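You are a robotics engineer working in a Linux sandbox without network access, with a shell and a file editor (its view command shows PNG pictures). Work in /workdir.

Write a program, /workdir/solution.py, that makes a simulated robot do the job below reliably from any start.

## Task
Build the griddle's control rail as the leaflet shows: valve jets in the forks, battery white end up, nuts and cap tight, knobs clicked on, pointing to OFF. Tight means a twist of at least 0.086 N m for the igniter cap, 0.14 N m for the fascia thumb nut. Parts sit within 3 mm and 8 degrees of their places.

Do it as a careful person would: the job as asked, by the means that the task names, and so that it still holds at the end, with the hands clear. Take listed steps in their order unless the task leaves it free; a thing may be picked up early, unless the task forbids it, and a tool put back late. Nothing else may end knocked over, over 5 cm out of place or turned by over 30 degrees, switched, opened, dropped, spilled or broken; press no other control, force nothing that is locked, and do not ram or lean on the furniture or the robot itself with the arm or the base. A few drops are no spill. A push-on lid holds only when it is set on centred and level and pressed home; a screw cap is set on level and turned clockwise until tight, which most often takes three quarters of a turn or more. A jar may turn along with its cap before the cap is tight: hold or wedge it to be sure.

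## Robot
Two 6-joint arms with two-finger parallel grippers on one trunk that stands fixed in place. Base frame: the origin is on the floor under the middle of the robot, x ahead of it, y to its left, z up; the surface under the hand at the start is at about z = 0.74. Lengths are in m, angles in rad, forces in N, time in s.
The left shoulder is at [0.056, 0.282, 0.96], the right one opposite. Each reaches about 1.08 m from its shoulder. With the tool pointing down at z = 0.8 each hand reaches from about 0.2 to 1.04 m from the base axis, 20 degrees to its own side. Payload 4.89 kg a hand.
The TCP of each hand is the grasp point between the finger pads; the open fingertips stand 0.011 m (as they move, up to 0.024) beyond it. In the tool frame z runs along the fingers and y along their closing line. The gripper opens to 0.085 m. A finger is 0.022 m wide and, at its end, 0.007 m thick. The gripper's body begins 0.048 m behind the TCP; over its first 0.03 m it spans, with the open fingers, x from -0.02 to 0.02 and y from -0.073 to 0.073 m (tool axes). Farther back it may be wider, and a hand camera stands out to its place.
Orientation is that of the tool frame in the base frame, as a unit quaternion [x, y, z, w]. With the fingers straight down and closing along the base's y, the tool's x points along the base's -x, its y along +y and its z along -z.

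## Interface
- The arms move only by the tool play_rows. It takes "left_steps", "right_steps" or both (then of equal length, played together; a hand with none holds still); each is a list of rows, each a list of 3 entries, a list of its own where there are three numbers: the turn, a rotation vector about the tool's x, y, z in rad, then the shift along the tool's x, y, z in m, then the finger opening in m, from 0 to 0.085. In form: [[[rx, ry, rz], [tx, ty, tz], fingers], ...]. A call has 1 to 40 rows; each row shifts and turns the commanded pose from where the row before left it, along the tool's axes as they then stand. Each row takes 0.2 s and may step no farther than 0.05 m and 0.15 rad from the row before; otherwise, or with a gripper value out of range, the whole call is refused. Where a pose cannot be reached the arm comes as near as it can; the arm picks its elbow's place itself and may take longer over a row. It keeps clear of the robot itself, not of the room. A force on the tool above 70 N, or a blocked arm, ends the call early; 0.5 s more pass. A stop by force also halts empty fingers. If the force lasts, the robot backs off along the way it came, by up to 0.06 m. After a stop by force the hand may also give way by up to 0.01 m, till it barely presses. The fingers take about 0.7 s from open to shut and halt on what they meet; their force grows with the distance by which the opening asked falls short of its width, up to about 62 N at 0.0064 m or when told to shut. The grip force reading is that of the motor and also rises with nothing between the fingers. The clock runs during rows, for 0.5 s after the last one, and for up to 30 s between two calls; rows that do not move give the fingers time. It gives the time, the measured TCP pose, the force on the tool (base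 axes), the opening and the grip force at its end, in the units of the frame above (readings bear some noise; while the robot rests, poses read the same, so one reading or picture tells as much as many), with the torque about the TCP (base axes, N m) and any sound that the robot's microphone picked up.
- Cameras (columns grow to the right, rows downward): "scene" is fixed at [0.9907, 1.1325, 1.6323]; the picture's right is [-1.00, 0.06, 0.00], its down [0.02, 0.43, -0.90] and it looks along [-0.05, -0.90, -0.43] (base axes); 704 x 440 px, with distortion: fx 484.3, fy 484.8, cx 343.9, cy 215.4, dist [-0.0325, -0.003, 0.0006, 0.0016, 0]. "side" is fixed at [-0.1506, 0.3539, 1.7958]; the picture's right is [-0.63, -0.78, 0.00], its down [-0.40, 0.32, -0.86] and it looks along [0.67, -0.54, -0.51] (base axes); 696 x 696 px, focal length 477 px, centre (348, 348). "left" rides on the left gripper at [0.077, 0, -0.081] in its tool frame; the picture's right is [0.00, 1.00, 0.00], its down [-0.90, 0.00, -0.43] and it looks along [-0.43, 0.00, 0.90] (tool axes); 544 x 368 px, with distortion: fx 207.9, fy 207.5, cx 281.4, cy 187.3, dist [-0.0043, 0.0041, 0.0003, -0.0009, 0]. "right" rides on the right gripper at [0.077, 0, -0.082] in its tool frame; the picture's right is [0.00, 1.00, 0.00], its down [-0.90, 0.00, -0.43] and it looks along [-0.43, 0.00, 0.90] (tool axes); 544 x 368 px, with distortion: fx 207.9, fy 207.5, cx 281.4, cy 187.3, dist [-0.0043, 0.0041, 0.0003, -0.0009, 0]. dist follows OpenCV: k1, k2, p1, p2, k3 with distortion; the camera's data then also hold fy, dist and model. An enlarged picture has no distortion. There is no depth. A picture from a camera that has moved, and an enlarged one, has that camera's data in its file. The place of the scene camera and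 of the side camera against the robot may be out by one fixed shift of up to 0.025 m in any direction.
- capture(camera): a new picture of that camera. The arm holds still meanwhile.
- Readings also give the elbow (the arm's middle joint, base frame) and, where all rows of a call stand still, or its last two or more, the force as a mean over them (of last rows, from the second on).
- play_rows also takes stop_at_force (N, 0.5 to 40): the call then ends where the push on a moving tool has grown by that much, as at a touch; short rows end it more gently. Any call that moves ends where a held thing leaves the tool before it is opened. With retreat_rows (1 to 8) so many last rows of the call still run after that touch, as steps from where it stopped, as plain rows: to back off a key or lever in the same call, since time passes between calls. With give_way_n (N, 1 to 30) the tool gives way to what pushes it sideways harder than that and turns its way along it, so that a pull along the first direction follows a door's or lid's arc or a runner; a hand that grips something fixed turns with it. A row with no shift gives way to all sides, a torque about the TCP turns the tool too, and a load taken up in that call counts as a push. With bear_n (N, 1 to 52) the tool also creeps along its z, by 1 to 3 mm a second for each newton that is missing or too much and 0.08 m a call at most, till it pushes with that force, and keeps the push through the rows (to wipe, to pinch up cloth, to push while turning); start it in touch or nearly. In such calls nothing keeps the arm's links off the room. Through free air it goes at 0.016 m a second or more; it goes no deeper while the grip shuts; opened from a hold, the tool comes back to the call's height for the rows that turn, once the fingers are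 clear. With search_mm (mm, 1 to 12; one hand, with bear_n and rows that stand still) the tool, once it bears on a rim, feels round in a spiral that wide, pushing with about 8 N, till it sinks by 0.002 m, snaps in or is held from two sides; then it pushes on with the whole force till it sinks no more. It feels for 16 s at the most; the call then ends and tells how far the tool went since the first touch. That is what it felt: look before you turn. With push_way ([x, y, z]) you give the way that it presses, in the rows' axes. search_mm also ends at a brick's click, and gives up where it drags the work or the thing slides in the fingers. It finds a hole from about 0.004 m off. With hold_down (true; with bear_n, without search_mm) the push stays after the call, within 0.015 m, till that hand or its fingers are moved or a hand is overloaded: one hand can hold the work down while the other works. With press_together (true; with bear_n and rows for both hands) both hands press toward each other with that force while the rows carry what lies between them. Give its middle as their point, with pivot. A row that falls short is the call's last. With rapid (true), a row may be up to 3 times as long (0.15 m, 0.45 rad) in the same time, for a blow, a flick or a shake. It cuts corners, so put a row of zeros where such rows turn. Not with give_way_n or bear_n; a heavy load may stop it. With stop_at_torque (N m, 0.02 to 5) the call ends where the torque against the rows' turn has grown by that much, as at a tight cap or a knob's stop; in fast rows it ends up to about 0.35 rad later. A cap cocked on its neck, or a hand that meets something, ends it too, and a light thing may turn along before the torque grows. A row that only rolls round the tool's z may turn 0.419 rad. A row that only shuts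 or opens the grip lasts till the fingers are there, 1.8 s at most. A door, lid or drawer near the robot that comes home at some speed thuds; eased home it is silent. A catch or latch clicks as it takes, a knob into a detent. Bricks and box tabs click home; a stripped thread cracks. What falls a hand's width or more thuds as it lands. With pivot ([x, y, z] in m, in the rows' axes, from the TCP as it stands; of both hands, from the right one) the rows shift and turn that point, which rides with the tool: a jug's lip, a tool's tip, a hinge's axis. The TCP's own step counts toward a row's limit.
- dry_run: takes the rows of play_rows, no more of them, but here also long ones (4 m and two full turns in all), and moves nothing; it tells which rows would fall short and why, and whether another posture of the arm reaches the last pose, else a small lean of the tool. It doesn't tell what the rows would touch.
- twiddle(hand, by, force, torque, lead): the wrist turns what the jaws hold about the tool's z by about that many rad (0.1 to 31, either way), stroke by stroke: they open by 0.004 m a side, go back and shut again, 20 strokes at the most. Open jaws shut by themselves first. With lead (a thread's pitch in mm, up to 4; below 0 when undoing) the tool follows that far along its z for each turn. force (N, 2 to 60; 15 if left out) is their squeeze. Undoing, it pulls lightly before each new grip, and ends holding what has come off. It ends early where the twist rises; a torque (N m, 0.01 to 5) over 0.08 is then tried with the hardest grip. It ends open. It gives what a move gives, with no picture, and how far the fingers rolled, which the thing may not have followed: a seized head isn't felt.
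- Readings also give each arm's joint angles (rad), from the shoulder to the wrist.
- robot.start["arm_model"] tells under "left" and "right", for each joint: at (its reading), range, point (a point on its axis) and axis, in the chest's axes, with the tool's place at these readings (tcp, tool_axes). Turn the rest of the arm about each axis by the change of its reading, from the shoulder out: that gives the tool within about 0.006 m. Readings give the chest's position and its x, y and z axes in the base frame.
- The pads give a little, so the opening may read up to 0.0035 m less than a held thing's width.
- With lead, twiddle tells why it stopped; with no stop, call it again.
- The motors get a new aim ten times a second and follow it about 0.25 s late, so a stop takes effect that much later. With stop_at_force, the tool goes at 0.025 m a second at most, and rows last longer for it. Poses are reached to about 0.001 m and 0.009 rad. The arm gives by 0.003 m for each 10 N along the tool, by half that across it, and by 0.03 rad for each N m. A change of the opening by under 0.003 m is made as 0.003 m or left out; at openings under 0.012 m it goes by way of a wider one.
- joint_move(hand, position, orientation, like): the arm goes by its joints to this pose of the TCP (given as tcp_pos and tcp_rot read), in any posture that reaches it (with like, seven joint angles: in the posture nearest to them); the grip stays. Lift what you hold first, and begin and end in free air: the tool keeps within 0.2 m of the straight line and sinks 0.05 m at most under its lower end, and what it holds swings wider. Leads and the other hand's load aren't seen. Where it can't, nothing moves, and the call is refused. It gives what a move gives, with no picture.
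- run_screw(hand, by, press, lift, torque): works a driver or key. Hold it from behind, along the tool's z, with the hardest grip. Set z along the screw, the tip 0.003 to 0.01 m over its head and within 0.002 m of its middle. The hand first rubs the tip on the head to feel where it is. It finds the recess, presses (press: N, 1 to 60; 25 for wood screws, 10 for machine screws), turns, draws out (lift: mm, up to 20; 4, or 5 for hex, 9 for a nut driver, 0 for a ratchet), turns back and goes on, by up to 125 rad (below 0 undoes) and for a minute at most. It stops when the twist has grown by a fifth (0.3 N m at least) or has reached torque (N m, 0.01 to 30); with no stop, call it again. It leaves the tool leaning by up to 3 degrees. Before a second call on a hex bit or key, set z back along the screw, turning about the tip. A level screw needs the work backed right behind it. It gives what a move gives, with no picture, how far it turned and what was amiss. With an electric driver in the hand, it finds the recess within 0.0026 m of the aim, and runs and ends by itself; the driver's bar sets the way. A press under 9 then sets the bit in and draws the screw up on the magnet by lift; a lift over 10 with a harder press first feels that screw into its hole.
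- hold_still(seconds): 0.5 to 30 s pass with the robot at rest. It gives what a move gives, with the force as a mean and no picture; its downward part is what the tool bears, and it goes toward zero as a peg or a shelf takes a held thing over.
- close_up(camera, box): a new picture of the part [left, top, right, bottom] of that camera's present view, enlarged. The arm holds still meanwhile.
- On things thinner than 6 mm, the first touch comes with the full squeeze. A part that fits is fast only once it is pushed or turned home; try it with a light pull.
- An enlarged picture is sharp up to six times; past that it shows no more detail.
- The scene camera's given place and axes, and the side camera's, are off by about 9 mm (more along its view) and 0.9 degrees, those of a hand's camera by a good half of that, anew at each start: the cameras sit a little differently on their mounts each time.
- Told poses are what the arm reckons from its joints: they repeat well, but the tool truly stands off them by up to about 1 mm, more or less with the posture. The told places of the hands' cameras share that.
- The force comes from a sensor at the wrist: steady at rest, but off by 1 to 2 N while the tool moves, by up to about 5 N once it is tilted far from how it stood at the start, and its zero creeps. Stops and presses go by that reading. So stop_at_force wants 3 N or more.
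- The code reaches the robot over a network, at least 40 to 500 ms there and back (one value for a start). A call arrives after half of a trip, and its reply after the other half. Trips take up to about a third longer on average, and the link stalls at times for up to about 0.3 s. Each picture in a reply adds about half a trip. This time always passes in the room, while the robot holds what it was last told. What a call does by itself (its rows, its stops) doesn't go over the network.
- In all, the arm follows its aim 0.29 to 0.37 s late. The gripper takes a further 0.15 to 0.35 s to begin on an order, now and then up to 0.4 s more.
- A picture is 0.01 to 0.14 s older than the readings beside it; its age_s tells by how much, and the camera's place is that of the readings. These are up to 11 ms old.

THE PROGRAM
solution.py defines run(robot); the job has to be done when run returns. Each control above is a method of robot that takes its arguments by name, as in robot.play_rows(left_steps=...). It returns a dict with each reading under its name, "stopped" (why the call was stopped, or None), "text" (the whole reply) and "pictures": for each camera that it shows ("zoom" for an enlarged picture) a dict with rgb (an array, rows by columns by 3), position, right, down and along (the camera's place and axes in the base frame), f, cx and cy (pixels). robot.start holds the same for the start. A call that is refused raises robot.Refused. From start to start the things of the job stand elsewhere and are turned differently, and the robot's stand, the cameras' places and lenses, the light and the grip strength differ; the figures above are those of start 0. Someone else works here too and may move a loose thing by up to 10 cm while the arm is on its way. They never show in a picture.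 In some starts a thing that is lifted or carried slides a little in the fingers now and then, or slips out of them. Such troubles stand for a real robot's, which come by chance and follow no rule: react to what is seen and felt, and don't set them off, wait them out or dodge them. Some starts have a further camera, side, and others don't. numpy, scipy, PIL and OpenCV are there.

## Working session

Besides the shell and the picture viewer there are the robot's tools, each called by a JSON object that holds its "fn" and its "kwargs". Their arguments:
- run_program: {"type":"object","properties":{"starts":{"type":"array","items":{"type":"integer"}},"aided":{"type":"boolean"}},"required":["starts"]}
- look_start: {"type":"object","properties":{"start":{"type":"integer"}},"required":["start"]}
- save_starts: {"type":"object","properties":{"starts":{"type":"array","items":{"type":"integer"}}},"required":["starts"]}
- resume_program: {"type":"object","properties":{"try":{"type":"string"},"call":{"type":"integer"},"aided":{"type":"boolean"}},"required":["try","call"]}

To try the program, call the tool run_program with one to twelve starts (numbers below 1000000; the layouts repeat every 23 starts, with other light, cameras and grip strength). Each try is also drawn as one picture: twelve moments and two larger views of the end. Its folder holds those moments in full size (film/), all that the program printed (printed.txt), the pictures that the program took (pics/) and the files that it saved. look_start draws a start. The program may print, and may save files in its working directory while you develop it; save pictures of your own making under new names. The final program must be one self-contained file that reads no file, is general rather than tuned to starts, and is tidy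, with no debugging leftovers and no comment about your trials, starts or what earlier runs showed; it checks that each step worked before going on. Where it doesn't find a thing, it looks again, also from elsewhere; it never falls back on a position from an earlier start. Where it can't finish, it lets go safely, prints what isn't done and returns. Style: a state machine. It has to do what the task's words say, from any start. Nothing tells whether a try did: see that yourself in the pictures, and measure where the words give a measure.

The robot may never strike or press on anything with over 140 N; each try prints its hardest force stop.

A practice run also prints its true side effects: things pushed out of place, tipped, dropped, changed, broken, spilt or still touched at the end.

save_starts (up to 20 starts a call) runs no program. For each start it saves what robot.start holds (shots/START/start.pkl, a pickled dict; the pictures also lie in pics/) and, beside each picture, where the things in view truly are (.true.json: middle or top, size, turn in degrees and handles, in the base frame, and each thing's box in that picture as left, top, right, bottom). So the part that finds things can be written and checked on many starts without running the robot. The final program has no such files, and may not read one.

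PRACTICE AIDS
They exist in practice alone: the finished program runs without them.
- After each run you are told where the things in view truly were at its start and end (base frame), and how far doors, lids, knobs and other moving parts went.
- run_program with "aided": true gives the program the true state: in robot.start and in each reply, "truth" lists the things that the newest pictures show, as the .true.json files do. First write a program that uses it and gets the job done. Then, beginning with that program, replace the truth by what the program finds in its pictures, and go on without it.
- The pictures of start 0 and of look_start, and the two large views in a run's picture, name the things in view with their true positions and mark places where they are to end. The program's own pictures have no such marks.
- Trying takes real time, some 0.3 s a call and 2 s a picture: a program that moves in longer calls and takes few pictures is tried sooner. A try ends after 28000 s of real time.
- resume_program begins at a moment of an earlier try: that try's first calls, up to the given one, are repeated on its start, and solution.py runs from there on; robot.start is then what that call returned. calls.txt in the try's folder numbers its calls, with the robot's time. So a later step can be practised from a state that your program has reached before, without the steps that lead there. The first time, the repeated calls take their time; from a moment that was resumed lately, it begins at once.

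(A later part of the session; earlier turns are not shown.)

```bash
cd /workdir/dev/src; cat 50_search.py 55_grips.py
```

```text
# --------------------------------------------------------------------------
# Finding loose parts
# --------------------------------------------------------------------------

PART_MATERIALS = ("brass", "black", "red", "brown", "green", "white", "steel", "sage")
GOOD_SCORE, FAIR_SCORE = 0.6, 0.45


def disc(radius):
    size = 2 * max(1, int(round(radius))) + 1
    return cv2.getStructuringElement(cv2.MORPH_ELLIPSE, (size, size))


@dataclass
class Seed:
    """A patch of a picture that nothing known explains."""
    point: np.ndarray
    kinds: list
    promise: float


class Chart:
    """A view on a coarse grid: the evidence for each material, and for edges in each direction."""

    PITCH, DIRECTIONS, BORDER = 1.4 * MM, 6, 70

    def __init__(self, view, bench, bodies):
        self.view, self.bench = view, bench
        distance = np.linalg.norm(view.on_level((view.size - 1) / 2, bench.level + 0.015) - view.eye)
        self.zoom = min(1.0, distance / (view.focal * self.PITCH))
        self.size = np.round(view.size * self.zoom).astype(int)
        colours = colours_of(cv2.resize(view.balanced(), self.size, interpolation=cv2.INTER_AREA))
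        self.alike = likeness(colours)
        pixels = (np.dstack(np.meshgrid(*map(np.arange, self.size))) + 0.5) / self.zoom - 0.5
        places = view.on_level(pixels, bench.level)
        self.off_table = ~bench.on_table(view.on_level(pixels, bench.level - BOARD_HEIGHT), -2 * MM)
        self.ground = np.maximum(np.where(bench.on_board(places, 6 * MM), self.alike[MATERIALS.index("mat")], -3),
                                 np.where(bench.on_board(places, -5 * MM), -3, self.alike[MATERIALS.index("wood")]))
        lightness = colours[..., 2]
        self.sharp = (np.hypot(*np.gradient(lightness)) > 0.04) & bench.on_board(places, -4 * MM)
        bends = [4 * ndimage.gaussian_filter(lightness, 2, order) for order in ((2, 0), (0, 2), (1, 1))]
        self.pitted = (bends[0] + bends[1]) / 2 - np.hypot((bends[0] - bends[1]) / 2, bends[2]) > 0.05
        self.pitted &= bench.on_board(places, -4 * MM)
        self.hidden = cv2.dilate(view.outlines(view.blockers, self.zoom), disc(2)) > 0
        self.explain(bodies)

    def explain(self, bodies):
        """Takes the given shapes as known."""
        self.known = (cv2.dilate(self.view.outlines(bodies, self.zoom), disc(2.4)) > 0) | self.off_table
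        best = self.alike[[MATERIALS.index(name) for name in PART_MATERIALS]].max(axis=0)
        evidence = np.clip(np.minimum(self.alike - self.ground, self.alike - best + 2.5) / 2, -1, 1)
        self.evidence = (np.where(self.known, np.minimum(evidence, 0.2), evidence) * ~self.hidden).astype(np.float32)
        unknown = ~self.known & ~self.hidden
        rough = cv2.morphologyEx((self.sharp & unknown).astype(np.uint8), cv2.MORPH_CLOSE, disc(3)) > 0
        pits = cv2.dilate((self.pitted & unknown).astype(np.uint8), disc(6)) > 0
        self.odd = ((best > self.ground + 1.5) | rough | pits) & unknown
        self.__dict__.pop("layers", None)

    def seeds(self):
        patches, count = ndimage.label(cv2.morphologyEx(self.odd.astype(np.uint8), cv2.MORPH_OPEN, disc(2)))
        seeds = []
        for patch in range(1, count + 1):
            rows, columns = np.nonzero(patches == patch)
            pixel = (np.array([columns.mean(), rows.mean()]) + 0.5) / self.zoom - 0.5
            point = self.view.on_level(pixel, self.bench.level + 0.012)
            area = len(rows) * (np.linalg.norm(point - self.view.eye) / (self.view.focal * self.zoom * MM)) ** 2
            shares = dict(zip(MATERIALS, (self.evidence[:, rows, columns] > 0.6).mean(axis=1)))
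            if area < 1300 and sum(shares[name] for name in ("brass", "black", "red", "brown", "green")) < 0.25:
                standing = pose(None, (point[0], point[1], self.bench.ground(point)))
                shares["steel"] += 2.5 * max(self.match(NUT, standing, 8).max(), 0.05)
            ranks = {kind: sum(shares[name] for name in kind.telltales) for kind in KINDS.values()}
            kinds = sorted((kind for kind in ranks if ranks[kind] > 0.12), key=ranks.get, reverse=True)
            if kinds and area > 45:
                seeds.append(Seed(point, kinds, min(area / 400, 1, 3000 / area) * min(0.1 + ranks[kinds[0]], 1)))
        return seeds

    def layers(self):
        tones = cv2.resize(self.view.tones, 2 * self.size, interpolation=cv2.INTER_AREA)
        across, down = (cv2.Sobel(tones, cv2.CV_32F, *order, scale=0.125) for order in ((1, 0), (0, 1)))
        doubled = np.mean((across + 1j * down) ** 2, axis=2)
        slope = np.sqrt(np.abs(doubled))
        strength = slope ** 2 / (slope ** 2 + 0.045 ** 2)
        edges = []
        for direction in np.arange(self.DIRECTIONS) * np.pi / self.DIRECTIONS:
            layer = strength * np.maximum(0, np.cos(np.angle(doubled) - 2 * direction)) ** 2
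            layer = cv2.GaussianBlur(cv2.resize(layer.astype(np.float32), self.size, interpolation=cv2.INTER_AREA),
                                     (0, 0), 0.7)
            edges.append((layer - 0.7 * cv2.blur(layer, (13, 13))) * np.where(self.known, 0.4, 1) * ~self.hidden)
        layers = np.concatenate([edges, self.evidence]).astype(np.float32)
        return np.pad(layers, ((0, 0), (self.BORDER,) * 2, (self.BORDER,) * 2))

    def match(self, shape, frame, half):
        """How well a shape at a pose matches, for each shift of it in the chart by up to half."""
        edges, faces = shape.aspect(carry(inverse(frame), self.view.eye))
        points = np.vstack([shape.edge_points[edges], shape.face_points[faces],
                            shape.edge_points[edges] + MM * shape.tangents[edges]])
        pixels = (self.view.project(carry(frame, points))[0] + 0.5) * self.zoom - 0.5
        count = len(edges) + len(faces)
        runs = pixels[count:] - pixels[:len(edges)]
        directions = np.round(np.arctan2(-runs[:, 0], runs[:, 1]) / np.pi * self.DIRECTIONS) % self.DIRECTIONS
        layers = np.concatenate([directions.astype(int), self.DIRECTIONS + shape.face_materials[faces]])
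        windows = np.lib.stride_tricks.sliding_window_view(self.layers, (2 * half + 1,) * 2, axis=(1, 2))
        corners = np.clip(np.round(pixels[:count]).astype(int) + self.BORDER - half, 0,
                          np.array(windows.shape[2:0:-1]) - 1)
        patches = windows[layers, corners[:, 1], corners[:, 0]]
        return patches[:len(edges)].mean(axis=0) + 0.3 * patches[len(edges):].mean(axis=0)

    def colour_support(self, shape, frame):
        """How well the colours bear a shape out, less what looks like more of it just outside its outline."""
        faces = shape.seen_faces(carry(inverse(frame), self.view.eye))
        pixels = (self.view.project(carry(frame, shape.face_points[faces]))[0] + 0.5) * self.zoom
        columns, rows = np.clip(pixels.astype(int), 0, self.size - 1).T
        materials = shape.face_materials[faces]
        inside = np.minimum(self.evidence[materials, rows, columns] + 0.4, 1).mean()
        outline = self.view.outlines([(shape, frame)], self.zoom)
        ring = cv2.dilate(outline, disc(3)) > cv2.dilate(outline, disc(1))
        spill = np.any(self.evidence[np.unique(materials)][:, ring] > 0.6, axis=0).mean() if ring.any() else 1.0
        return float(inside - 1.5 * spill)


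def orientations(kind, upright):
    """The orientations to try: standing only, or all the others."""
    step = np.radians(10 if upright else 18)
    spins = [turn(Z, angle) for angle in np.arange(0, kind.period - 0.01, step)] or [np.eye(3)]
    if upright:
        return spins
    axes = np.vstack([sphere_points(150 if kind.period else 400), circle_points(24), -Z])
    return [swing(Z, axis) @ spin for axis in axes for spin in spins]


def likely_poses(shape, rotations, charts, point, span, lows, most):
    """The best few poses of a shape near a point, with its lowest corner at one of the given levels."""
    across = np.arange(-span, span + MM, 1.5 * MM)
    heights = np.arange(min(lows), max(lows) + shape.radius + 2 * MM, 2 * MM)
    centres = np.stack(np.meshgrid(heights, point[0] + across, point[1] + across, indexing="ij"), -1)[..., [1, 2, 0]]
    middle = np.array([point[0], point[1], np.mean(lows) + 0.6 * shape.radius])
    lookups = []
    for chart in charts:
        shifts = np.round((chart.view.project(centres)[0] - chart.view.project(middle)[0]) * chart.zoom).astype(int)
        half = min(np.abs(shifts).max(), 40)
        columns, rows = np.moveaxis(np.clip(shifts + half, 0, 2 * half), -1, 0)
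        lookups.append((chart, half, rows * (2 * half + 1) + columns))
    found = []
    for rotation in rotations:
        rise = -np.min((shape.corners - shape.centre) @ rotation[2])
        floors = np.unique(np.round((np.array(lows) + rise - heights[0]) / (2 * MM)).astype(int))
        frame = pose(rotation, middle - rotation @ shape.centre)
        total = sum(chart.match(shape, frame, half).ravel()[index[floors]] for chart, half, index in lookups)
        found.append((total.max(), shifted(frame, centres[floors].reshape(-1, 3)[total.argmax()] - middle)))
    chosen = []
    for _, frame in sorted(found, key=lambda entry: -entry[0]):
        if all(np.trace(frame[:3, :3].T @ other[:3, :3]) < 2.85 for other in chosen):
            chosen.append(frame)
            if len(chosen) == most:
                break
    return chosen


def verdict(part, charts, bench, others):
    """A score for a part at its pose: about 0.7 for a true one."""
    shape, frame = part.body
    edges = edge_support(shape, frame, [chart.view for chart in charts], others)
    colours = np.mean([chart.colour_support(shape, frame) for chart in charts])
    clearance = bench.clearance(shape, frame)
    points = carry(frame, shape.face_points[::5])
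    overlap = -min([clearance] + [other.depths(carry(inverse(place), points)).min() for other, place in others
                                  if np.linalg.norm(carry(place, other.centre) - part.centre) < other.radius + shape.radius])
    return edges + 0.3 * (min(colours, 0.6) - 0.6) - 40 * max(overlap - 0.002, 0) - 5 * max(clearance - 0.003, 0)


def settled(kind, guess, charts, bench, others, reaches=(4, 3, 2, 1.3, 0.8, 0.6)):
    """The part fitted to the charts' views. One that nearly stands on a level is set down flat."""
    shape, views = kind.shape, [chart.view for chart in charts]
    part = Part(kind, fit(shape, guess, views, FREE, reaches, others=others))
    part.score = verdict(part, charts, bench, others)
    if abs(part.frame[2, 2]) > np.cos(0.14):
        frame = pose(swing(part.frame[:3, 2], Z * np.sign(part.frame[2, 2])) @ part.frame[:3, :3])
        frame = shifted(frame, part.centre - carry(frame, shape.centre))
        frame = shifted(frame, -bench.clearance(shape, frame) * Z)
        flat = Part(kind, fit(shape, frame, views, slack(1e-4, 0.3, 0.01, 0.0007), (1.5, 1, 0.6), np.eye(3), others))
        flat.score = verdict(flat, charts, bench, others) + 0.02
        if flat.score > part.score - 0.03:
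            return flat
    return part


def identify(kinds, point, charts, bench, others, least_score, span=0.024):
    """The part that best explains the charts near a point, or None."""
    around = point + (span + 0.02) * np.vstack([circle_points(8), np.zeros(3)])
    grounds = bench.ground(around)
    near = [(shape, frame) for shape, frame in others
            if shape.depths(carry(inverse(frame), point[None]))[0] < span + 0.05]
    best = None
    for upright in (True, False):
        lows = np.unique(grounds) if upright else np.arange(grounds.min(), grounds.max() + MM, 4 * MM)
        for kind in kinds:
            for guess in likely_poses(kind.shape, orientations(kind, upright), charts, point, span, lows,
                                      3 if upright else 10):
                part = settled(kind, guess, charts, bench, near)
                if best is None or part.score > best.score:
                    best = part
        if best is not None and best.score > GOOD_SCORE:
            break
    return best if best is not None and best.score > least_score else None


def right_way_round(frame, views):
    """The fascia's pose or its reverse, whichever has the red HI marks toward +y and IGNITE toward -x."""
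    patch = np.array([(x, y, 0) for x in np.arange(-3, 3.1, 0.5) for y in np.arange(-3, 3.1, 0.5)])
    marks = [(patch + (0, y + 20.5, 10.8), patch + (0, y - 20.5, 10.8), 0) for y in SOCKETS]
    marks.append((patch * (0.7, 3.5, 1) + (-21, 0, 10.8), patch * (0.7, 3.5, 1) + (21, 0, 10.8), 1))
    lead = 0.0
    for view in views:
        colours = colours_of(view.balanced())
        for *places, channel in marks:
            places = [carry(frame, place * MM) for place in places]
            if all(view.shows(place).all() for place in places):
                here, opposite = (View.sample(colours, view.project(place)[0])[:, channel].mean() for place in places)
                lead += here - opposite
    return (frame if lead > 0 else frame @ pose(turn(Z, np.pi))), abs(lead)


def find_fascia(charts, bench):
    """The fascia, found by its long green face with the four pale dials, or None."""
    plan = Plan(shifted(bench.rail, 0.006 * Z), (-0.3, 0.32), (-0.8, 0.75), 0.004)
    green, count = np.zeros((2,) + plan.points.shape[:2])
    for chart in charts:
        sage = chart.alike[MATERIALS.index("sage")] - np.delete(chart.alike, MATERIALS.index("sage"), 0).max(axis=0)
        laid, shown = plan.lay(chart.view, np.clip(sage + 0.5, 0, 1).astype(np.float32), chart.zoom)
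        green, count = green + laid * shown, count + shown

    def pattern(x, y):
        spans = (-29, 29), (-215, 215)
        dials = np.min([np.hypot(x, y - socket * MM) for socket in SOCKETS], axis=0) < 0.028
        return 1.5 * (within(x, y, spans) & ~dials) - 0.5 * within(x, y, spans, 0.016)

    match, frame = plan.best_fit(green / np.maximum(count, 1), pattern, 0.24, np.radians(np.arange(-90, 90, 1.5)))
    if match < 0.15:
        return None
    views, others = [chart.view for chart in charts], bench.bodies()
    fits = [fit(FASCIA, shifted(frame, (drop - 0.006) * Z) @ pose(turn(Y, roll)), views,
                slack(0.1, 0.05, 0.01, 0.004), (8, 6, 4, 3, 2, 1.5, 1), others=others)
            for drop, roll in ((0, 0), (-0.012, 0), (-0.006, 0.2), (-0.006, -0.2))]
    score, frame = max(((edge_support(FASCIA, frame, views, others), frame) for frame in fits), key=lambda fit: fit[0])
    return Part(KINDS["fascia"], right_way_round(frame, views)[0], score) if score > 0.35 else None


def still_there(part, charts, bench):
    """Whether the charts that show a part's place still show the part."""
    shape, frame = part.body
    others = bench.bodies(without=[part])
    points = carry(frame, shape.face_points[::7])
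    charts = [chart for chart in charts if chart.view.shows(points, others=others).mean() > 0.3]
    if not charts:
        return True
    views = [chart.view for chart in charts]
    moved = Part(part.kind, fit(shape, frame, views, slack(0.01, 0.03, 0.002, 0.001), (2, 1.5, 1), np.eye(3), others))
    trace("still there", describe(part), verdict(moved, charts, bench, others))  #dev
    return verdict(moved, charts, bench, others) > FAIR_SCORE

# --------------------------------------------------------------------------
# Grips, and the room they need
# --------------------------------------------------------------------------

PAD_HALF_WIDTH, PAD_LENGTH, PALM_DEPTH = 11 * MM, 38 * MM, 66 * MM
STANDOFF = 65 * MM
KNUCKLE = Shape(Solid(0.068 * sphere_points(40), "other", False), spacing=20)


@dataclass(frozen=True, eq=False)
class Grip:
    """The tool's pose in a part's frame, the width held, and the length over which the pads bear."""
    tool: np.ndarray
    width: float
    bearing: float

    def spun(self, angle):
        return Grip(pose(turn(Z, angle)) @ self.tool, self.width, self.bearing)


def grip_on(shape, azimuth, tilt, height, bite, aside=0.0):
    """The grip whose fingertips reach by bite past a point on the part's axis, or None if it would not hold."""
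    rotation = turn(Z, azimuth) @ TOOL_DOWN @ turn(Y, tilt)
    x, y, z = ((shape.face_points - height * Z) @ rotation + [aside, 0, -bite]).T
    between = (np.abs(x) < PAD_HALF_WIDTH + MM) & (z < MM)
    if not between.any() or z.min() < -PALM_DEPTH:
        return None
    edges = y[between].min(), y[between].max()
    on_pad = (np.abs(x) < PAD_HALF_WIDTH - 1.5 * MM) & (z < -1.5 * MM) & (z > -PAD_LENGTH)
    facing = shape.face_normals @ rotation[:, 1]
    contacts = [np.column_stack([x, z])[on_pad & (np.abs(y - edge) < 0.35 * MM) & (side * facing > 0.96)]
                for side, edge in zip((-1, 1), edges)]
    if min(map(len, contacts)) < 3 or np.linalg.norm(contacts[0].mean(axis=0) - contacts[1].mean(axis=0)) > 3 * MM:
        return None
    width = edges[1] - edges[0]
    origin = height * Z + rotation @ [-aside, np.mean(edges), bite - fingertip(width)]
    return Grip(pose(rotation, origin), width, min(np.linalg.norm(np.ptp(c, axis=0)) for c in contacts))


def spins(kind):
    """The turns about its axis under which a part stays the same."""
    return np.arange(0, 2 * np.pi - 0.01, kind.period or np.pi / 12)


@functools.cache
def fitting_grips(kind):
    """The grips from above with which a part can be put in its place."""
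    grips = [grip_on(kind.shape, azimuth, 0, height * MM, 0) for height in kind.fingertips for azimuth in kind.azimuths]
    return [grip.spun(angle) for grip in grips for angle in spins(kind)]


@functools.cache
def all_grips(kind):
    """Grips from every side, for turning a part over or bringing it nearer."""
    top = kind.shape.corners[:, 2].max()
    grips = []
    for azimuth in np.arange(0, kind.period - 0.01, np.pi / 12) if kind.period else [0.0]:
        for tilt in np.radians(np.arange(-180, 180, 15)):
            for height, bite, aside in itertools.product((0.3, 0.5, 0.7), (3.5, 7, 12), (-5.5, 0, 5.5)):
                grip = grip_on(kind.shape, azimuth, tilt, height * top, bite * MM, aside * MM)
                if grip and grip.bearing > 4.5 * MM:
                    grips.append(grip)
    return [grip.spun(angle) for grip in grips for angle in spins(kind)]


class Room:
    """The free space over the bench. The leaflet leans back from just behind the board."""

    LEAFLET_FOOT, LEAFLET_SLOPE, LEAFLET_HEIGHT = 0.205, 0.45, 0.27

    def __init__(self, bench, without=()):
        self.bench = bench
        self.points = np.vstack([carry(frame, np.vstack([shape.face_points, shape.edge_points]))
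                                 for shape, frame in bench.bodies(without) if shape is not NAME_PLATE])
        self.points = self.points[np.argsort(self.points[:, 2])]

    def above_ground(self, points):
        """The least distance of points from the table, the board and the leaflet."""
        local = self.bench.local(points)
        leaflet = np.maximum.reduce([self.LEAFLET_FOOT + self.LEAFLET_SLOPE * (local[:, 2] + BOARD_HEIGHT) - local[:, 0],
                                     local[:, 2] - self.LEAFLET_HEIGHT, np.abs(local[:, 1]) - 0.32])
        return float(min(np.min(points[:, 2] - self.bench.ground(points, 2 * MM)), leaflet.min()))

    def off_things(self, shape, frame, enough):
        """The distance of a shape from the things on the bench, up to what is enough."""
        corners = carry(frame, shape.corners)
        near = self.points[np.searchsorted(self.points[:, 2], corners[:, 2].min() - enough):]
        near = near[(near[:, 1] > corners[:, 1].min() - enough) & (near[:, 1] < corners[:, 1].max() + enough)]
        local = carry(inverse(frame), near)
        local = local[np.all((local > shape.corners.min(axis=0) - enough) & (local < shape.corners.max(axis=0) + enough),
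                             axis=1)]
        return float(shape.depths(local).min(initial=enough))

    def spares_wrist(self, arm, tool):
        return all(self.above_ground(knuckle[None]) > KNUCKLE.radius
                   and self.off_things(KNUCKLE, pose(None, knuckle), MM) >= MM
                   for knuckle in arm.kinematics.knuckles(tool))

    def admits(self, arm, tool, width, margin):
        """Whether the gripper can come to a pose, and open and close there about something of that width."""
        shut, opened = gripper_shape(width), gripper_shape(opening_for(width, margin))
        return (self.above_ground(carry(tool, shut.corners)) > 1.2 * MM
                and self.above_ground(carry(tool, opened.corners[opened.corners[:, 2] < 0])) > 3 * MM + margin
                and arm.kinematics.reaches(tool, backed(tool, STANDOFF), shifted(tool, 0.03 * Z))
                and self.spares_wrist(arm, tool)
                and self.off_things(opened, tool, margin) >= margin and self.off_things(shut, tool, MM) >= MM)

    def passes(self, arm, tool, margin):
        """Whether the hand, with what it holds, keeps clear of everything at a pose."""
        return arm.kinematics.reaches(tool) and self.spares_wrist(arm, tool) and all(
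            self.above_ground(carry(frame, shape.corners)) > margin and self.off_things(shape, frame, margin) >= margin
            for shape, frame in arm.bodies(tool))

    def spots(self, radius):
        """Places on one level, with nothing standing within the radius."""
        points = Plan(self.bench.rail, (-0.2, 0.18), (-0.6, 0.52), 0.0125).points.reshape(-1, 3)
        level = self.bench.on_board(points, -radius) == self.bench.on_board(points, radius)
        points = points[level & self.bench.on_table(points, -0.055)]
        points[:, 2] = self.bench.ground(points)
        return points[cKDTree(self.points[::3, :2]).query(points[:, :2])[0] > radius]


def opening_for(width, margin):
    return min(width + 2 * (margin + 1.5 * MM), WIDE_OPEN)


def backed(tool, distance):
    return shifted(tool, -distance * tool[:3, 2])
```

```bash
cd /workdir/dev/src; cat 60_arm.py 65_crew.py 70_plan.py 75_handle.py
```

```text
# --------------------------------------------------------------------------
# Arms
# --------------------------------------------------------------------------

class Arm:
    """One arm with its gripper and camera. It keeps track of the pose last commanded."""

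    ROW_SHIFT, ROW_TURN, ROW_ROLL, MOST_ROWS = 0.048, 0.145, 0.4, 40

    def __init__(self, robot, hand):
        self.robot, self.hand = robot, hand
        self.kinematics = Kinematics(robot.start, hand)
        self.reply = robot.start
        self.aim, self.doubt = self.tool, 1.0
        self.opening = min(self.reply[hand + "_opening"], WIDE_OPEN)
        self.camera = Camera(robot.start["pictures"][hand], self.tool)
        self.side = 1 if hand == "left" else -1
        self.held = None  # a part, with its pose in the tool's frame

    @property
    def tool(self):
        return pose(Rotation.from_quat(self.reply[self.hand + "_tcp_rot"]).as_matrix(),
                    self.reply[self.hand + "_tcp_pos"])

    @property
    def width(self):
        return self.reply[self.hand + "_opening"]

    @property
    def force(self):
        return np.array(self.reply[self.hand + "_ft_force"])

    @property
    def moment(self):
        return np.array(self.reply[self.hand + "_moment"])

    def bodies(self, tool):
        held = [(self.held.kind.shape, tool @ self.held.frame)] if self.held else []
        return [(gripper_shape(self.width if self.held else self.opening), tool)] + held

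    def _resync(self):
        self.aim, self.doubt = self.tool, 25.0

    def play(self, path, loaded=False, **options):
        """Runs through poses, one to a row. Returns why it was stopped, or None."""
        for first in range(0, len(path), self.MOST_ROWS):
            rows = []
            for target in path[first:first + self.MOST_ROWS]:
                shift = self.aim[:3, :3].T @ (target[:3, 3] - self.aim[:3, 3])
                rows.append([turn_between(self.aim, target).round(7).tolist(), shift.round(7).tolist(),
                             float(self.opening)])
                self.aim = target
            self.reply = self.robot.play_rows(**{self.hand + "_steps": rows}, **options)
            if self.reply["stopped"] or "bear_n" in options or "give_way_n" in options:
                self._resync()
                return self.reply["stopped"]
        if not loaded:
            gain = 1.0 if gap(self.aim, self.tool) > 3 * MM else self.doubt / (self.doubt + 1)
            self.aim = blend(self.aim, self.tool, gain)
            self.doubt = self.doubt * (1 - gain) + 0.02 if gain < 1 else 1.0
        return None

    def _rows_needed(self, start, end, step):
        spin = turn_between(start, end)
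        only_roll = gap(start, end) < 1e-9 and np.hypot(spin[0], spin[1]) < 1e-9
        return max(gap(start, end) / step, np.linalg.norm(spin) / (self.ROW_ROLL if only_roll else self.ROW_TURN))

    def line(self, start, end, step=ROW_SHIFT):
        count = max(1, int(np.ceil(self._rows_needed(start, end, step))))
        return [blend(start, end, (i + 1) / count) for i in range(count)]

    def _resample(self, corners):
        """Evenly spaced rows along a dense chain of poses."""
        costs = np.cumsum([0] + [max(gap(a, b) / self.ROW_SHIFT, np.linalg.norm(turn_between(a, b)) / self.ROW_TURN)
                                 for a, b in zip(corners, corners[1:])])
        marks = np.linspace(0, costs[-1], max(1, int(np.ceil(costs[-1]))) + 1)[1:]
        places = np.interp(marks, costs + 1e-9 * np.arange(len(costs)), np.arange(len(costs)))
        return [blend(corners[min(int(p), len(corners) - 2)], corners[min(int(p), len(corners) - 2) + 1],
                      p - min(int(p), len(corners) - 2)) for p in places[:-1]] + [corners[-1]]

    def sweep(self, start, end):
        """Rows from one pose to another that stay within reach and within the wrist's range."""
        kinematics = self.kinematics
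        rolls = kinematics.roll(start), kinematics.roll(end)
        lean = Rotation.from_matrix(swing(start[:3, 2], end[:3, 2])).as_rotvec()
        count = int(max(gap(start, end) / 0.03, abs(rolls[1] - rolls[0]) / 0.15, np.linalg.norm(lean) / 0.15)) + 1
        between = [kinematics.rolled(start[:3, 3] + s * (end[:3, 3] - start[:3, 3]), turn(lean, s) @ start[:3, 2],
                                     rolls[0] + s * (rolls[1] - rolls[0])) for s in np.arange(1, count) / count]
        return self._resample([start] + between + [end])

    def raised(self, tool, level):
        if tool[2, 3] >= level:
            return tool
        position, _ = self.kinematics.drawn_in(np.array([tool[0, 3], tool[1, 3], level]), tool[:3, 2])
        return pose(tool[:3, :3], position)

    def follow(self, path):
        """Runs through poses in free air."""
        if self.play(path + path[-1:]):
            raise Setback(f"the {self.hand} arm was stopped on its way: {self.reply['stopped']}")
        if gap(self.tool, path[-1]) > 6 * MM:
            raise Setback(f"the {self.hand} arm fell short of its aim")

    def go(self, target, step=ROW_SHIFT):
        self.follow(self.line(self.aim, target, step))

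    def go_over(self, target, level):
        """Up to a level, across, and down to the target."""
        corners = [self.aim, self.raised(self.aim, level), self.raised(target, level), target]
        self.follow([row for start, end in zip(corners, corners[1:]) if start is not end
                     for row in self.sweep(start, end)])

    def touch(self, target, force, step=0.003):
        """Moves straight toward the target until it feels the force. True if it did."""
        return self.play(self.line(self.aim, target, step), stop_at_force=force) is not None

    def bear(self, force, rows=3, **options):
        """Pushes with a steady force along the tool, or along push_way."""
        return self.play([self.aim] * rows, bear_n=force, **options)

    def set_fingers(self, opening):
        self.opening = float(np.clip(opening, 0, WIDE_OPEN))
        self.play([self.aim], loaded=True)

    def twiddle(self, **options):
        self.reply = self.robot.twiddle(hand=self.hand, **options)
        self.opening = min(self.width, WIDE_OPEN)
        self._resync()

    def look(self, centre=None, radius=None, box=None):
        """An enlarged picture of a ball of space, or of a box in the camera's view."""
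        if box is None:
            box = self.camera.box_round(self.tool, centre, radius)
        picture = self.robot.close_up(camera=self.hand, box=box)["pictures"]["zoom"]
        return View(picture, self.camera, self.width)


# --------------------------------------------------------------------------
# Both arms together: moving about and looking round
# --------------------------------------------------------------------------

TABLE_LEVEL = 0.74
HIGH_LEVEL = TABLE_LEVEL + 0.24
SURVEY_BOX = (0.2, 0.0, 0.83, 0.63)
SURVEY_STATIONS = (0.44, 0.18, -0.12, -0.37, -0.62)
SURVEY_SHIFTS = ((0, 0), (0.03, 0.11), (-0.05, -0.09))
# Distance, heading, slant and lean of the views from which a camera is measured against the rail.
GAUGING_VIEWS = ((0.26, 0, 0.1, 0), (0.16, 0, 0.5, 0), (0.16, 1.5, 0.5, 0), (0.16, -1.5, 0.5, 0),
                 (0.16, -2.4, 0.5, 0), (0.17, -0.9, 0.9, 0.5), (0.17, 0, 1.0, 0.6))


class Crew:
    """The two arms. One works while the other waits out of its way."""

    def __init__(self, robot):
        self.arms = [Arm(robot, hand) for hand in HANDS]
        self.bench = None
        self.surveys = 0

    def other(self, arm):
        return self.arms[arm is self.arms[0]]

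    def nearer(self, point):
        return self.arms[int(point[1] < 0)]

    def park(self, arm):
        place = pose(TOOL_DOWN, (0.48, 0.6 * arm.side, 1.05))
        if gap(arm.tool, place) > 0.01:
            arm.go_over(place, HIGH_LEVEL)

    def travel(self, arm, target, alone=True):
        """Moves to the target at the lowest level at which the way is clear."""
        if alone:
            self.park(self.other(arm))
        if self.bench is None:
            return arm.go_over(target, HIGH_LEVEL)
        room = Room(self.bench)
        for level in np.arange(min(arm.aim[2, 3], target[2, 3]), HIGH_LEVEL + 0.1, 0.02):
            start = arm.raised(arm.aim, level)
            rows = arm.sweep(start, arm.raised(target, level))
            if all(room.passes(arm, blend(a, b, share), 0.014 if a is not start and b is not rows[-1] else 0.006)
                   for share in (0.5, 0.25, 0.75) for a, b in zip([start] + rows, rows)):
                return arm.go_over(target, level)
        raise Setback("there is no clear way for the " + arm.hand + " hand")

    def survey(self):
        """Pictures of the whole bench from above, each time from somewhat different places."""
        dx, dy = SURVEY_SHIFTS[self.surveys % len(SURVEY_SHIFTS)]
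        self.surveys += 1
        views = []
        for y in SURVEY_STATIONS:
            arm = self.arms[int(y < 0)]
            tool = arm.camera.tool_for(np.array([0.8 + dx, y + dy, TABLE_LEVEL]), 0.39, -arm.side * np.pi / 2, 0)
            tool[:3, 3] = arm.kinematics.drawn_in(tool[:3, 3], tool[:3, 2])[0]
            arm.opening = WIDE_OPEN
            self.park(self.other(arm))
            arm.go_over(tool, HIGH_LEVEL)
            views.append(arm.look(box=np.round(np.tile(arm.camera.size, 2) * SURVEY_BOX).astype(int).tolist()))
        return views

    def gauge(self, arm, rail, survey):
        """Measures a hand's camera against its end of the rail. Returns where that hand finds the rail."""
        point, views = carry(rail, (0, 0.16 * arm.side, 0.048)), []
        self.park(self.other(arm))
        for distance, heading, slant, lean in GAUGING_VIEWS:
            tool = arm.raised(arm.camera.tool_for(point, distance, heading * arm.side, slant, lean), rail[2, 3] + 0.13)
            tool[:3, 3] = arm.kinematics.drawn_in(tool[:3, 3], tool[:3, 2])[0]
            if arm.kinematics.reaches(tool):
                arm.go_over(tool, rail[2, 3] + 0.13)
                views.append(arm.look(point, 0.05))
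        rail = calibrate(rail, views + [view for view in survey if view.camera is arm.camera],
                         (6, 4, 3, 2, 1.5, 1.2, 1, 0.8, 0.6, 0.6))
        trace("gauge", arm.hand, rail[:3, 3], edge_support(RAIL, rail, views), arm.camera.correction[:3, 3])  #dev
        if edge_support(RAIL, rail, views) < 0.5:
            raise Setback("the rail was not seen clearly")
        return rail

    def viewpoints(self, arm, point):
        """Poses from which a hand's camera has a clear view of a point, the handiest first."""
        room = Room(self.bench)
        for lean, (heading, slant) in itertools.product((0, 0.3, 0.6), (
                (0, 0.35), (-1.3, 0.6), (1.3, 0.6), (0, 0), (-0.6, 0.6), (0.6, 0.6), (-2.3, 0.5), (2.3, 0.5))):
            tool = arm.camera.tool_for(point, 0.21, heading * arm.side, slant + 0.7 * lean, lean)
            tool = shifted(tool, max(0.0, self.bench.level + 0.115 - tool[2, 3]) * Z)
            if room.passes(arm, tool, 0.016) and not RAIL.hides(
                    self.bench.local(point[None]), self.bench.local(carry(tool, arm.camera.mount[:3, 3])))[0]:
                yield tool

    def close_views(self, point, radius, count=2, arm=None):
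        """Close views of a place from directions well apart, as they are taken."""
        arm, sights = arm or self.nearer(point), []
        arm.opening = WIDE_OPEN
        for tool in self.viewpoints(arm, point):
            sight = point - carry(tool, arm.camera.mount[:3, 3])
            if all(angle_between(sight, other) > 0.45 for other in sights):
                sights.append(sight)
                self.travel(arm, tool)
                yield arm.look(point, radius)
                if len(sights) == count:
                    return

    def inspect(self, seed, least_score):
        """Looks closely at a seed, and adds the parts that turn out to be there."""
        bench = self.bench
        charts = [Chart(view, bench, bench.bodies()) for view in self.close_views(seed.point, 0.058)]
        kinds, point = seed.kinds, seed.point
        while charts:
            part = identify(list(filter(bench.missing, kinds)), point, charts, bench, bench.bodies(), least_score)
            trace("inspect", point, [k.name for k in kinds], describe(part))  #dev
            if part is None:
                return
            bench.loose.append(part)
            for chart in charts:
                chart.explain(bench.bodies())
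            more = [other for other in charts[0].seeds()
                    if other.promise > 0.5 and np.linalg.norm(other.point - seed.point) < 0.035]
            if not more:
                return
            kinds, point = more[0].kinds, more[0].point

    def take_stock(self, views, thorough):
        """Drops the parts that are no longer where they were, and looks for all that are missing."""
        bench = self.bench
        charts = [Chart(view, bench, bench.bodies(without=bench.loose)) for view in views]
        bench.loose = [part for part in bench.loose if still_there(part, charts, bench)]
        if bench.missing(KINDS["fascia"]):
            bench.loose += filter(None, [find_fascia(charts, bench)])
        tried, last = [], self.arms[1].tool[:3, 3]
        while True:
            for chart in charts:
                chart.explain(bench.bodies())
            seeds = [seed for chart in charts for seed in chart.seeds()
                     if seed.promise > (0.1 if thorough else 0.35) and any(map(bench.missing, seed.kinds))
                     and all(np.linalg.norm(seed.point - point) > 0.012 for point in tried)]
            if not seeds:
                return
            seed = max(seeds, key=lambda seed: (
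                seed.promise * (1 if bench.missing(seed.kinds[0]) else 0.3)
                + 0.3 * (self.nearer(seed.point) is self.nearer(last)) - np.linalg.norm(seed.point - last) / 2))
            last = seed.point
            tried.append(last)
            self.inspect(seed, FAIR_SCORE if thorough else GOOD_SCORE)

# --------------------------------------------------------------------------
# Planning how a part gets from where it lies to its place
# --------------------------------------------------------------------------

MARGINS = (4 * MM, 2.5 * MM, 1.2 * MM)
STEEPEST = np.radians(62)
HOVER = 22 * MM


@dataclass
class Move:
    """One pick and one put: to the part's place, or to a spot from which that is easier."""
    arm: Arm
    part: Part
    grip: Grip
    target: np.ndarray
    margin: float
    final: bool


def lean_of(tool):
    return angle_between(tool[:3, 2], -Z)


def strain(arm, tool):
    """How awkward a pose is: leaning, the wrist rolled far, the camera turned away from the robot."""
    return lean_of(tool) + 0.1 * abs(arm.kinematics.roll(tool)) + 0.1 * tool[0, 0]


class Planner:
    def __init__(self, crew, part):
        self.crew, self.part, self.kind = crew, part, part.kind
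        self.room = Room(crew.bench, without=[part])
        self.seats = crew.bench.open_seats(part.kind)

    def ranked(self, arm, frame, grips):
        """The grips that an arm reaches on a part at that pose, the easiest first."""
        grips = [grip for grip in grips if lean_of(frame @ grip.tool) < STEEPEST
                 and arm.kinematics.reaches(frame @ grip.tool)]
        return sorted(grips, key=lambda grip: strain(arm, frame @ grip.tool) - 100 * grip.bearing)

    @functools.cache
    def put(self, arm, seat, grip):
        """The easiest of a seat's equal poses at which the arm can put the part with that grip, or None."""
        targets = [self.seats[seat] @ pose(turn(Z, angle)) for angle in spins(self.kind)]
        targets = [target for target in targets if arm.kinematics.reaches(
            target @ grip.tool, shifted(target @ grip.tool, (self.kind.entry + HOVER) * Z))]
        for target in sorted(targets, key=lambda target: strain(arm, target @ grip.tool)):
            if self.room.admits(arm, shifted(target @ grip.tool, self.kind.drop * Z), grip.width, MARGINS[-1]):
                return target
        return None

    def direct(self, frame, margin):
        """The move from that pose straight to a seat, or None."""
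        centre = carry(frame, self.kind.shape.centre)
        for seat in sorted(range(len(self.seats)), key=lambda seat: -abs(self.seats[seat][1, 3] - centre[1])):
            for arm in sorted(self.crew.arms, key=lambda arm: -arm.side * (centre[1] + self.seats[seat][1, 3])):
                for grip in self.ranked(arm, frame, fitting_grips(self.kind)):
                    target = self.put(arm, seat, grip)
                    if target is not None and self.room.admits(arm, frame @ grip.tool, grip.width, margin):
                        return Move(arm, self.part, grip, target, margin, True)
        return None

    def rests(self, grip, standing):
        """The ways in which the held part can be set down, standing or on its side, before any turn about the vertical."""
        if standing:
            return np.eye(3)
        across = grip.tool[:3, 1]
        up = np.cross(across, Z)
        up *= -np.sign(up @ grip.tool[:3, 2])
        return np.array([np.cross(across, up), across, up])

    def firm_grips(self, arm, frame, margin, standing):
        """Grips that the arm can take at that pose, with the rest that each leads to; the best first, and few of a sort."""
        shape, options = self.kind.shape, []
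        for grip in fitting_grips(self.kind) + (all_grips(self.kind) if frame[2, 2] < 0.995 else []):
            now = lean_of(frame @ grip.tool)
            if now < STEEPEST and abs((frame @ grip.tool)[2, 1]) < 0.3:
                rest = pose(self.rests(grip, standing))
                then = lean_of(rest @ grip.tool)
                if then < STEEPEST:
                    options.append((max(now, then) + 0.2 * (now + then) - 60 * min(grip.bearing, 0.012), grip, rest))
        sorts = set()
        for _, grip, rest in sorted(options, key=lambda option: option[0]):
            sort = tuple(np.round(grip.tool[:3, ::2], 1).ravel())
            rest = shifted(rest, -shape.lowest(rest) * Z)
            if (sort not in sorts and carry(rest @ grip.tool, gripper_shape(grip.width).corners)[:, 2].min() > 2 * MM
                    and self.room.admits(arm, frame @ grip.tool, grip.width, margin)):
                sorts.add(sort)
                yield grip, rest

    def set_down(self, arm, grip, rest, spots, wanted):
        """A pose on one of the spots at which the held part can be set down and which is wanted, or None."""
        shape, held = self.kind.shape, self.part.frame @ grip.tool
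        for spot in spots:
            turned = [pose(turn(Z, yaw), spot) @ shifted(rest, -carry(rest, shape.centre) * [1, 1, 0])
                      for yaw in np.arange(0, 6.28, np.pi / 6)]
            turned = [frame for frame in turned if arm.kinematics.reaches(frame @ grip.tool)]
            for frame in sorted(turned, key=lambda frame: strain(arm, frame @ grip.tool)
                                + 0.1 * np.linalg.norm(turn_between(held, frame @ grip.tool))):
                if self.room.admits(arm, frame @ grip.tool, grip.width, MARGINS[0]) and wanted(frame):
                    return frame
        return None

    def spots(self):
        """Free spots, well apart; first those on the way to a seat and far from the table's edge."""
        bench, centre = self.crew.bench, self.part.centre
        spots = self.room.spots(self.kind.shape.radius + 0.012)
        detour = np.linalg.norm(spots - centre, axis=1) + np.min(
            [np.linalg.norm(spots - seat[:3, 3], axis=1) for seat in self.seats], axis=0)
        chosen = []
        for spot in spots[np.argsort(detour + 0.1 * ~bench.on_board(spots, -0.035))]:
            if all(np.linalg.norm(spot - other) > 0.024 for other in chosen):
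                chosen.append(spot)
        return chosen

    def staged(self, margin, standing, wanted):
        spots = self.spots()
        for arm in sorted(self.crew.arms, key=lambda arm: -arm.side * self.part.centre[1]):
            for grip, rest in itertools.islice(self.firm_grips(arm, self.part.frame, margin, standing), 6):
                target = self.set_down(arm, grip, rest, spots, wanted)
                if target is not None:
                    return Move(arm, self.part, grip, target, margin, False)
        return None

    def can_stand_up(self, frame):
        """Whether the part, if it lay at that pose, could be stood up in one move."""
        return any(next(self.firm_grips(arm, frame, MARGINS[0], True), None) for arm in self.crew.arms)

    def next_move(self):
        part = self.part
        tries = [functools.partial(self.direct, part.frame, margin) for margin in MARGINS]
        if part.tilt < 2 * STEEPEST:
            tries += [functools.partial(self.staged, margin, True, lambda frame: self.direct(frame, MARGINS[0]))
                      for margin in MARGINS]
        if part.tilt > 0.1:
            tries += [functools.partial(self.staged, margin, True, lambda frame: True) for margin in MARGINS]
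        if part.tilt > 1.4:
            tries += [functools.partial(self.staged, margin, False, self.can_stand_up) for margin in MARGINS]
        return next(filter(None, (attempt() for attempt in tries)), None)

# --------------------------------------------------------------------------
# Picking parts up and setting them down
# --------------------------------------------------------------------------

def refound(part, view, bench):
    """The part as a new view shows it, if it still lies about as it did; otherwise None."""
    shape, frame = part.body
    others = bench.bodies(without=[part])
    freedom = slack(1e-4 if abs(frame[2, 2]) > 0.9999 else 0.03, 0.2, 0.005, 0.0006)
    found = Part(part.kind, fit(shape, frame, [view], freedom, (4, 3, 2, 1.3, 0.8, 0.6), np.eye(3), others))
    found.score = verdict(found, [Chart(view, bench, others)], bench, others)
    trace("refound", describe(found), 1000 * (found.centre - part.centre))  #dev
    return found if found.score > FAIR_SCORE else None


def pick_up(crew, move):
    """Looks at the part once more from just above it, takes it and lifts it."""
    arm, part, grip, bench = move.arm, move.part, move.grip, crew.bench
    arm.opening = opening_for(grip.width, move.margin)
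    crew.travel(arm, backed(part.frame @ grip.tool, STANDOFF))
    found = refound(part, arm.look(part.centre, part.kind.shape.radius + 0.012), bench)
    if found is None:
        bench.loose.remove(part)
        raise Setback(f"the {part.kind.name} is not where it was")
    if not part.kind.period:
        found.frame[:3, :3] = swing(part.frame[:3, 2], found.frame[:3, 2]) @ part.frame[:3, :3]
    part.frame = found.frame
    tool = part.frame @ grip.tool
    arm.go(backed(tool, STANDOFF - 0.005))
    if arm.touch(tool, 5, step=0.005):
        arm.go(backed(tool, STANDOFF))
        bench.loose.remove(part)
        raise Setback(f"the fingers met something on the way to the {part.kind.name}")
    arm.follow([tool])
    arm.set_fingers(0)
    bench.loose.remove(part)
    trace("shut", grip.width, arm.width)  #dev
    if not grip.width - 4.5 * MM < arm.width < grip.width + 2 * MM:
        arm.set_fingers(opening_for(max(grip.width, arm.width), move.margin))
        arm.go(backed(tool, STANDOFF))
        raise Setback(f"the fingers did not close well on the {part.kind.name}")
    arm.held = Part(part.kind, inverse(grip.tool))
    arm.go(shifted(tool, 0.03 * Z), step=0.012)


def measure_hold(arm, view, bench):
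    """Finds how the held part really sits between the fingers."""
    held, tool = arm.held, view.tool
    shape = held.kind.shape
    spin = 0.01 if held.kind.name in ("valve", "fascia") else 0.1
    freedom = np.array([0.01, 0.06, spin, 0.003, 0.0004, 0.003])
    centre = carry(tool, held.centre)
    best = None
    for pitch, slide in [(0, 0)] + list(itertools.product((0, 0.25, -0.25, 0.5, -0.5), (0, 0.005, 0.01))):
        nudge = pose(turn(tool[:3, 1], pitch), centre - slide * Z) @ pose(None, -centre)
        frame = fit(shape, nudge @ tool @ held.frame, [view], freedom, axes=tool[:3, :3])
        score = edge_support(shape, frame, [view])
        if best is None or score > best.score:
            best = Part(held.kind, inverse(tool) @ frame, score)
        if best.score > GOOD_SCORE:
            break
    trace("hold", round(best.score, 2), tw(pose(None, held.centre), pose(best.frame[:3, :3] @ held.frame[:3, :3].T, best.centre)))  #dev
    if best.score < 0.35:
        raise Setback(f"the {held.kind.name} is not seen between the fingers")
    arm.held = best


def let_go(arm, margin, retreat=STANDOFF):
    """Opens the fingers and draws them back. Returns the part as it was left."""
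    part = Part(arm.held.kind, arm.tool @ arm.held.frame)
    arm.set_fingers(opening_for(arm.width + MM, margin))
    arm.held = None
    arm.go(backed(arm.aim, retreat), step=0.025)
    return part


def put_down(crew, move):
    """Sets the held part down at the move's target."""
    arm, bench = move.arm, crew.bench
    crew.travel(arm, shifted(move.target @ inverse(arm.held.frame), 0.03 * Z))
    measure_hold(arm, arm.look(carry(arm.tool, arm.held.centre), arm.held.kind.shape.radius + 0.01), bench)
    tool = aligned(arm, move.target)
    arm.go(shifted(tool, 0.025 * Z))
    if arm.touch(shifted(tool, 0.004 * Z), 4, step=0.005):
        arm.go(shifted(tool, 0.03 * Z))
        raise Setback("the spot for setting a part down is not free")
    arm.touch(shifted(tool, -0.004 * Z), 3, step=0.001)
    part = let_go(arm, MARGINS[0])
    part.frame = shifted(move.target, (part.centre - carry(move.target, part.kind.shape.centre)) * [1, 1, 0])
    bench.loose.append(part)


def aligned(arm, target):
    """The tool pose that has the held part at the target; a round part's own spin is left out."""
    frame = arm.held.frame
    if not arm.held.kind.period:
        now = arm.aim @ frame
        target = pose(swing(now[:3, 2], target[:3, 2]) @ now[:3, :3], target[:3, 3])
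    return target @ inverse(frame)
```

```bash
cd /workdir/dev; cat exp/devlog.py exp/e1.py exp/e2.py build.sh; cat ../runs/010_start0/printed.txt | tail -20; tail -5 ../runs/010_start0/calls.txt | cut -c1-600
```

```text
# ---- dev only ----
import pickle, time as _time, os as _os
np.set_printoptions(precision=4, suppress=True, linewidth=200)
_log=open('log.txt','w',buffering=1); _n=[0]
def trace(*a): print(f'[{_n[0]}]',*[round(float(x),4) if isinstance(x,(float,np.floating)) else x for x in a],file=_log)
def tw(a,b): return np.r_[np.degrees(turn_between(a,b)),1000*(b[:3,3]-a[:3,3])].round(2)
def describe(p):
    if p is None: return 'none'
    return f"{p.kind.name} {np.round(p.centre*1000,1)} yaw {np.degrees(np.arctan2(p.frame[1,0],p.frame[0,0])):.1f} tilt {np.degrees(p.tilt):.1f} s {p.score:.2f}"
class Logged:
    def __init__(s,r): s.r=r; s.start=r.start; s.Refused=r.Refused; s.truth=r.start.get('truth'); s.pics=0
    def __getattr__(s,name):
        f=getattr(s.r,name)
        def g(**k):
            _n[0]+=1; r=f(**k)
            if 'truth' in r: s.truth=r['truth']
            h=k.get('hand') or k.get('camera') or ('left' if 'left_steps' in k else 'right')
            o={a:b for a,b in k.items() if not a.endswith('_steps') and a not in('hand','camera')}
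            if name in('close_up','capture'): trace('   *',name,h,f"t={r.get('time')}"); return r
            loud=name!='play_rows' or o or r['stopped']
            txt=' | '.join(l for l in r['text'].splitlines() if l and not l.startswith(('left_','right_','time','chest','truth')))
            trace('   >' if loud else '   .',name if name!='play_rows' else len(k.get(h+'_steps',[])),h[0],o or '',np.round(np.array(r[h+'_tcp_pos'])*1000,1),'F',np.round(r[h+'_ft_force'],1),'M',np.round(r[h+'_moment'],2),'w',r[h+'_opening'],txt[:330])
            return r
        return g
def save_state(crew,name='state.pk',**more):
    b=crew.bench
    pickle.dump(dict(rail=b.rail,span=b.table_span,loose=[(p.kind.name,p.frame) for p in b.loose],fitted=[(p.kind.name,p.frame) for p in b.fitted],
        cams=[(a.camera.mount,a.camera.correction,a.camera.gains,a.camera.focal,a.camera.middle,a.camera.size) for a in crew.arms],kin=[a.kinematics.__dict__ for a in crew.arms],call=_n[0],**more),open(name,'wb'))
    trace('SAVED',name)
def load_state(robot,path):
    s=pickle.load(open(path,'rb')); crew=Crew.__new__(Crew); crew.arms=[]; crew.surveys=1
    rep=robot.hold_still(seconds=0.5)
    for h,c,k in zip(HANDS,s['cams'],s['kin']):
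        a=Arm.__new__(Arm); a.robot,a.hand,a.reply=robot,h,rep; a.kinematics=Kinematics.__new__(Kinematics); a.kinematics.__dict__=k
        a.aim,a.doubt,a.opening,a.side,a.held=a.tool,1.0,min(a.width,WIDE_OPEN),(1 if h=='left' else -1),None
        a.camera=Camera.__new__(Camera); a.camera.mount,a.camera.correction,a.camera.gains,a.camera.focal,a.camera.middle,a.camera.size=c; crew.arms.append(a)
    b=crew.bench=Bench.__new__(Bench); b.rail,b.table_span=s['rail'],s['span']
    b.loose=[Part(KINDS[n],f) for n,f in s['loose']]; b.fitted=[Part(KINDS[n],f) for n,f in s['fitted']]
    _n[0]=s['call']+1
    return crew,s
def setup(crew):
    views=crew.survey()
    rail=calibrate(find_board(views,TABLE_LEVEL),views,(16,12,9,6,4,3))
    for arm in crew.arms: balance(arm.camera,views,rail)
    ends=[]
    for arm in crew.arms[::-1]:
        r=crew.gauge(arm,rail,views); ends.append(carry(r,(0,0.16*arm.side,0)))
    d=ends[1]-ends[0]
    crew.bench=Bench(pose(turn(Z,np.arctan2(-d[0],d[1])),np.mean(ends,0)),views)
    trace('rail',tw(np.eye(4),crew.bench.rail),crew.bench.table_span)
    crew.take_stock(views,False)
    for p in crew.bench.loose: trace('HAVE',describe(p))
    print('missing',[k.name for k in KINDS.values() if crew.bench.missing(k)])
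def run(robot):
    robot=Logged(robot); crew=Crew(robot); setup(crew); save_state(crew)
    for p in crew.bench.loose:
        if p.kind.name=='fascia': continue
        t=_time.time(); m=Planner(crew,p).next_move()
        trace('PLAN',describe(p),m and (m.arm.hand,m.final,round(m.margin,4),round(np.degrees(lean_of(p.frame@m.grip.tool))),round(np.degrees(lean_of(m.target@m.grip.tool))),round(m.grip.bearing*1e3,1),m.target[:3,3].round(3)),round(_time.time()-t,1))
def present(crew,move):
    arm,bench,kind=move.arm,crew.bench,move.part.kind
    crew.travel(arm,shifted(move.target@inverse(arm.held.frame),(kind.entry+HOVER)*Z))
    c=carry(arm.tool,arm.held.centre); view=arm.look((c+move.target[:3,3])/2+0.01*Z,0.055)
    measure_hold(arm,view,bench)
    others=[p.body for p in bench.fitted]+[(kind.shape,view.tool@arm.held.frame)]
    anchor=pose(None,move.target[:3,3])
    rail=fit(RAIL,bench.rail,[view],slack(1e-5,1e-5,0.003,1e-5),(3,2,1.3,.8,.6),others=others)
    trace('seat',tw(bench.rail,rail),edge_support(RAIL,rail,[view],others))
    cv2.imwrite(f'present_{_n[0]}.png',overlay(view,[(RAIL,rail,others),(kind.shape,view.tool@arm.held.frame,())])[...,::-1])
    return shifted(move.target,rail[:3,3]-bench.rail[:3,3])
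def overlay(view,items):
    im=view.rgb.copy()
    for shape,frame,others in items:
        e=Edges.of(shape,frame,view,others).seek(0.7*MM)
        for p,s in zip(e.pixels,e.support()): cv2.circle(im,tuple(np.round(p*16).astype(int)),16,(0,255,0) if s>0.5 else (255,0,255),-1,cv2.LINE_AA,4)
    return im
def height(arm,seat): return round(1000*((arm.tool@arm.held.frame)[2,3]-seat[2,3]),2)
def run(robot):
    robot=Logged(robot); crew,_=load_state(robot,'/workdir/runs/009_start0/state.pk'); bench=crew.bench
    bench.loose=[p for p in bench.loose if p.score==0 and not(p.kind.name=='nut' and p.tilt>1)]
    for name in ('barrel','valve','valve'):
        part=[p for p in bench.loose if p.kind.name==name][0]
        move=Planner(crew,part).next_move(); arm=move.arm
        trace('MOVE',describe(part),arm.hand,move.final,move.target[:3,3])
        pick_up(crew,move); seat=present(crew,move)
        tool=aligned(arm,seat); arm.go(shifted(tool,(part.kind.entry+0.003)*Z))
        arm.touch(shifted(tool,-0.004*Z),4,step=0.001); trace('touch',height(arm,seat))
        for f in (5,10,20,35,3):
            arm.bear(f,rows=10); trace('bear',f,height(arm,seat))
        arm.play(arm.line(arm.aim,shifted(arm.aim,0.003*Z),0.0005),stop_at_force=8); trace('pull',height(arm,seat))
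        arm.bear(10,rows=10); trace('bear',height(arm,seat))
        p=let_go(arm,0.003); p.frame=seat; bench.fitted.append(p)
        view=arm.look(p.centre,0.05); f=fit(p.kind.shape,seat,[view],slack(.02,.05,.002,.002),others=bench.bodies([p])); trace('after',tw(seat,f),edge_support(p.kind.shape,f,[view],bench.bodies([p])))
        trace('truth',[(t['name'],t['centre'],t.get('yaw'),t.get('tilt'),t.get('foot_top_z')) for t in robot.truth if name in t['name'] or 'rail' in t['name']])
    save_state(crew)
#!/bin/bash
# build.sh [extra.py ...] : concatenates the sources into solution.py. With extras: dev build (devlog + extras); without: lines marked #dev are stripped
cd /workdir
if [ $# -gt 0 ]; then cat dev/src/*.py dev/exp/devlog.py "$@" > solution.py; else cat dev/src/*.py | grep -v '#dev$' > solution.py; fi
python3 -m py_compile solution.py && wc -l solution.py
Traceback (most recent call last):
  File "solution.py", line 1912, in run
    p=let_go(arm,0.003); p.frame=seat; bench.fitted.append(p)
  File "solution.py", line 1812, in let_go
    arm.go(backed(arm.aim, retreat), step=0.025)
    ~~~~~~^^^^^^^^^^^^^^^^^^^^^^^^^^^^^^^^^^^^^^
  File "solution.py", line 1420, in go
    self.follow(self.line(self.aim, target, step))
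    ~~~~~~~~~~~^^^^^^^^^^^^^^^^^^^^^^^^^^^^^^^^^^^
  File "solution.py", line 1417, in follow
    raise Setback(f"the {self.hand} arm fell short of its aim")
<run_path>.Setback: the left arm fell short of its aim
151 271.1 s play_rows
152 273.2 s play_rows
153 275.9 s play_rows
154 277.6 s play_rows
155 279.1 s play_rows
```

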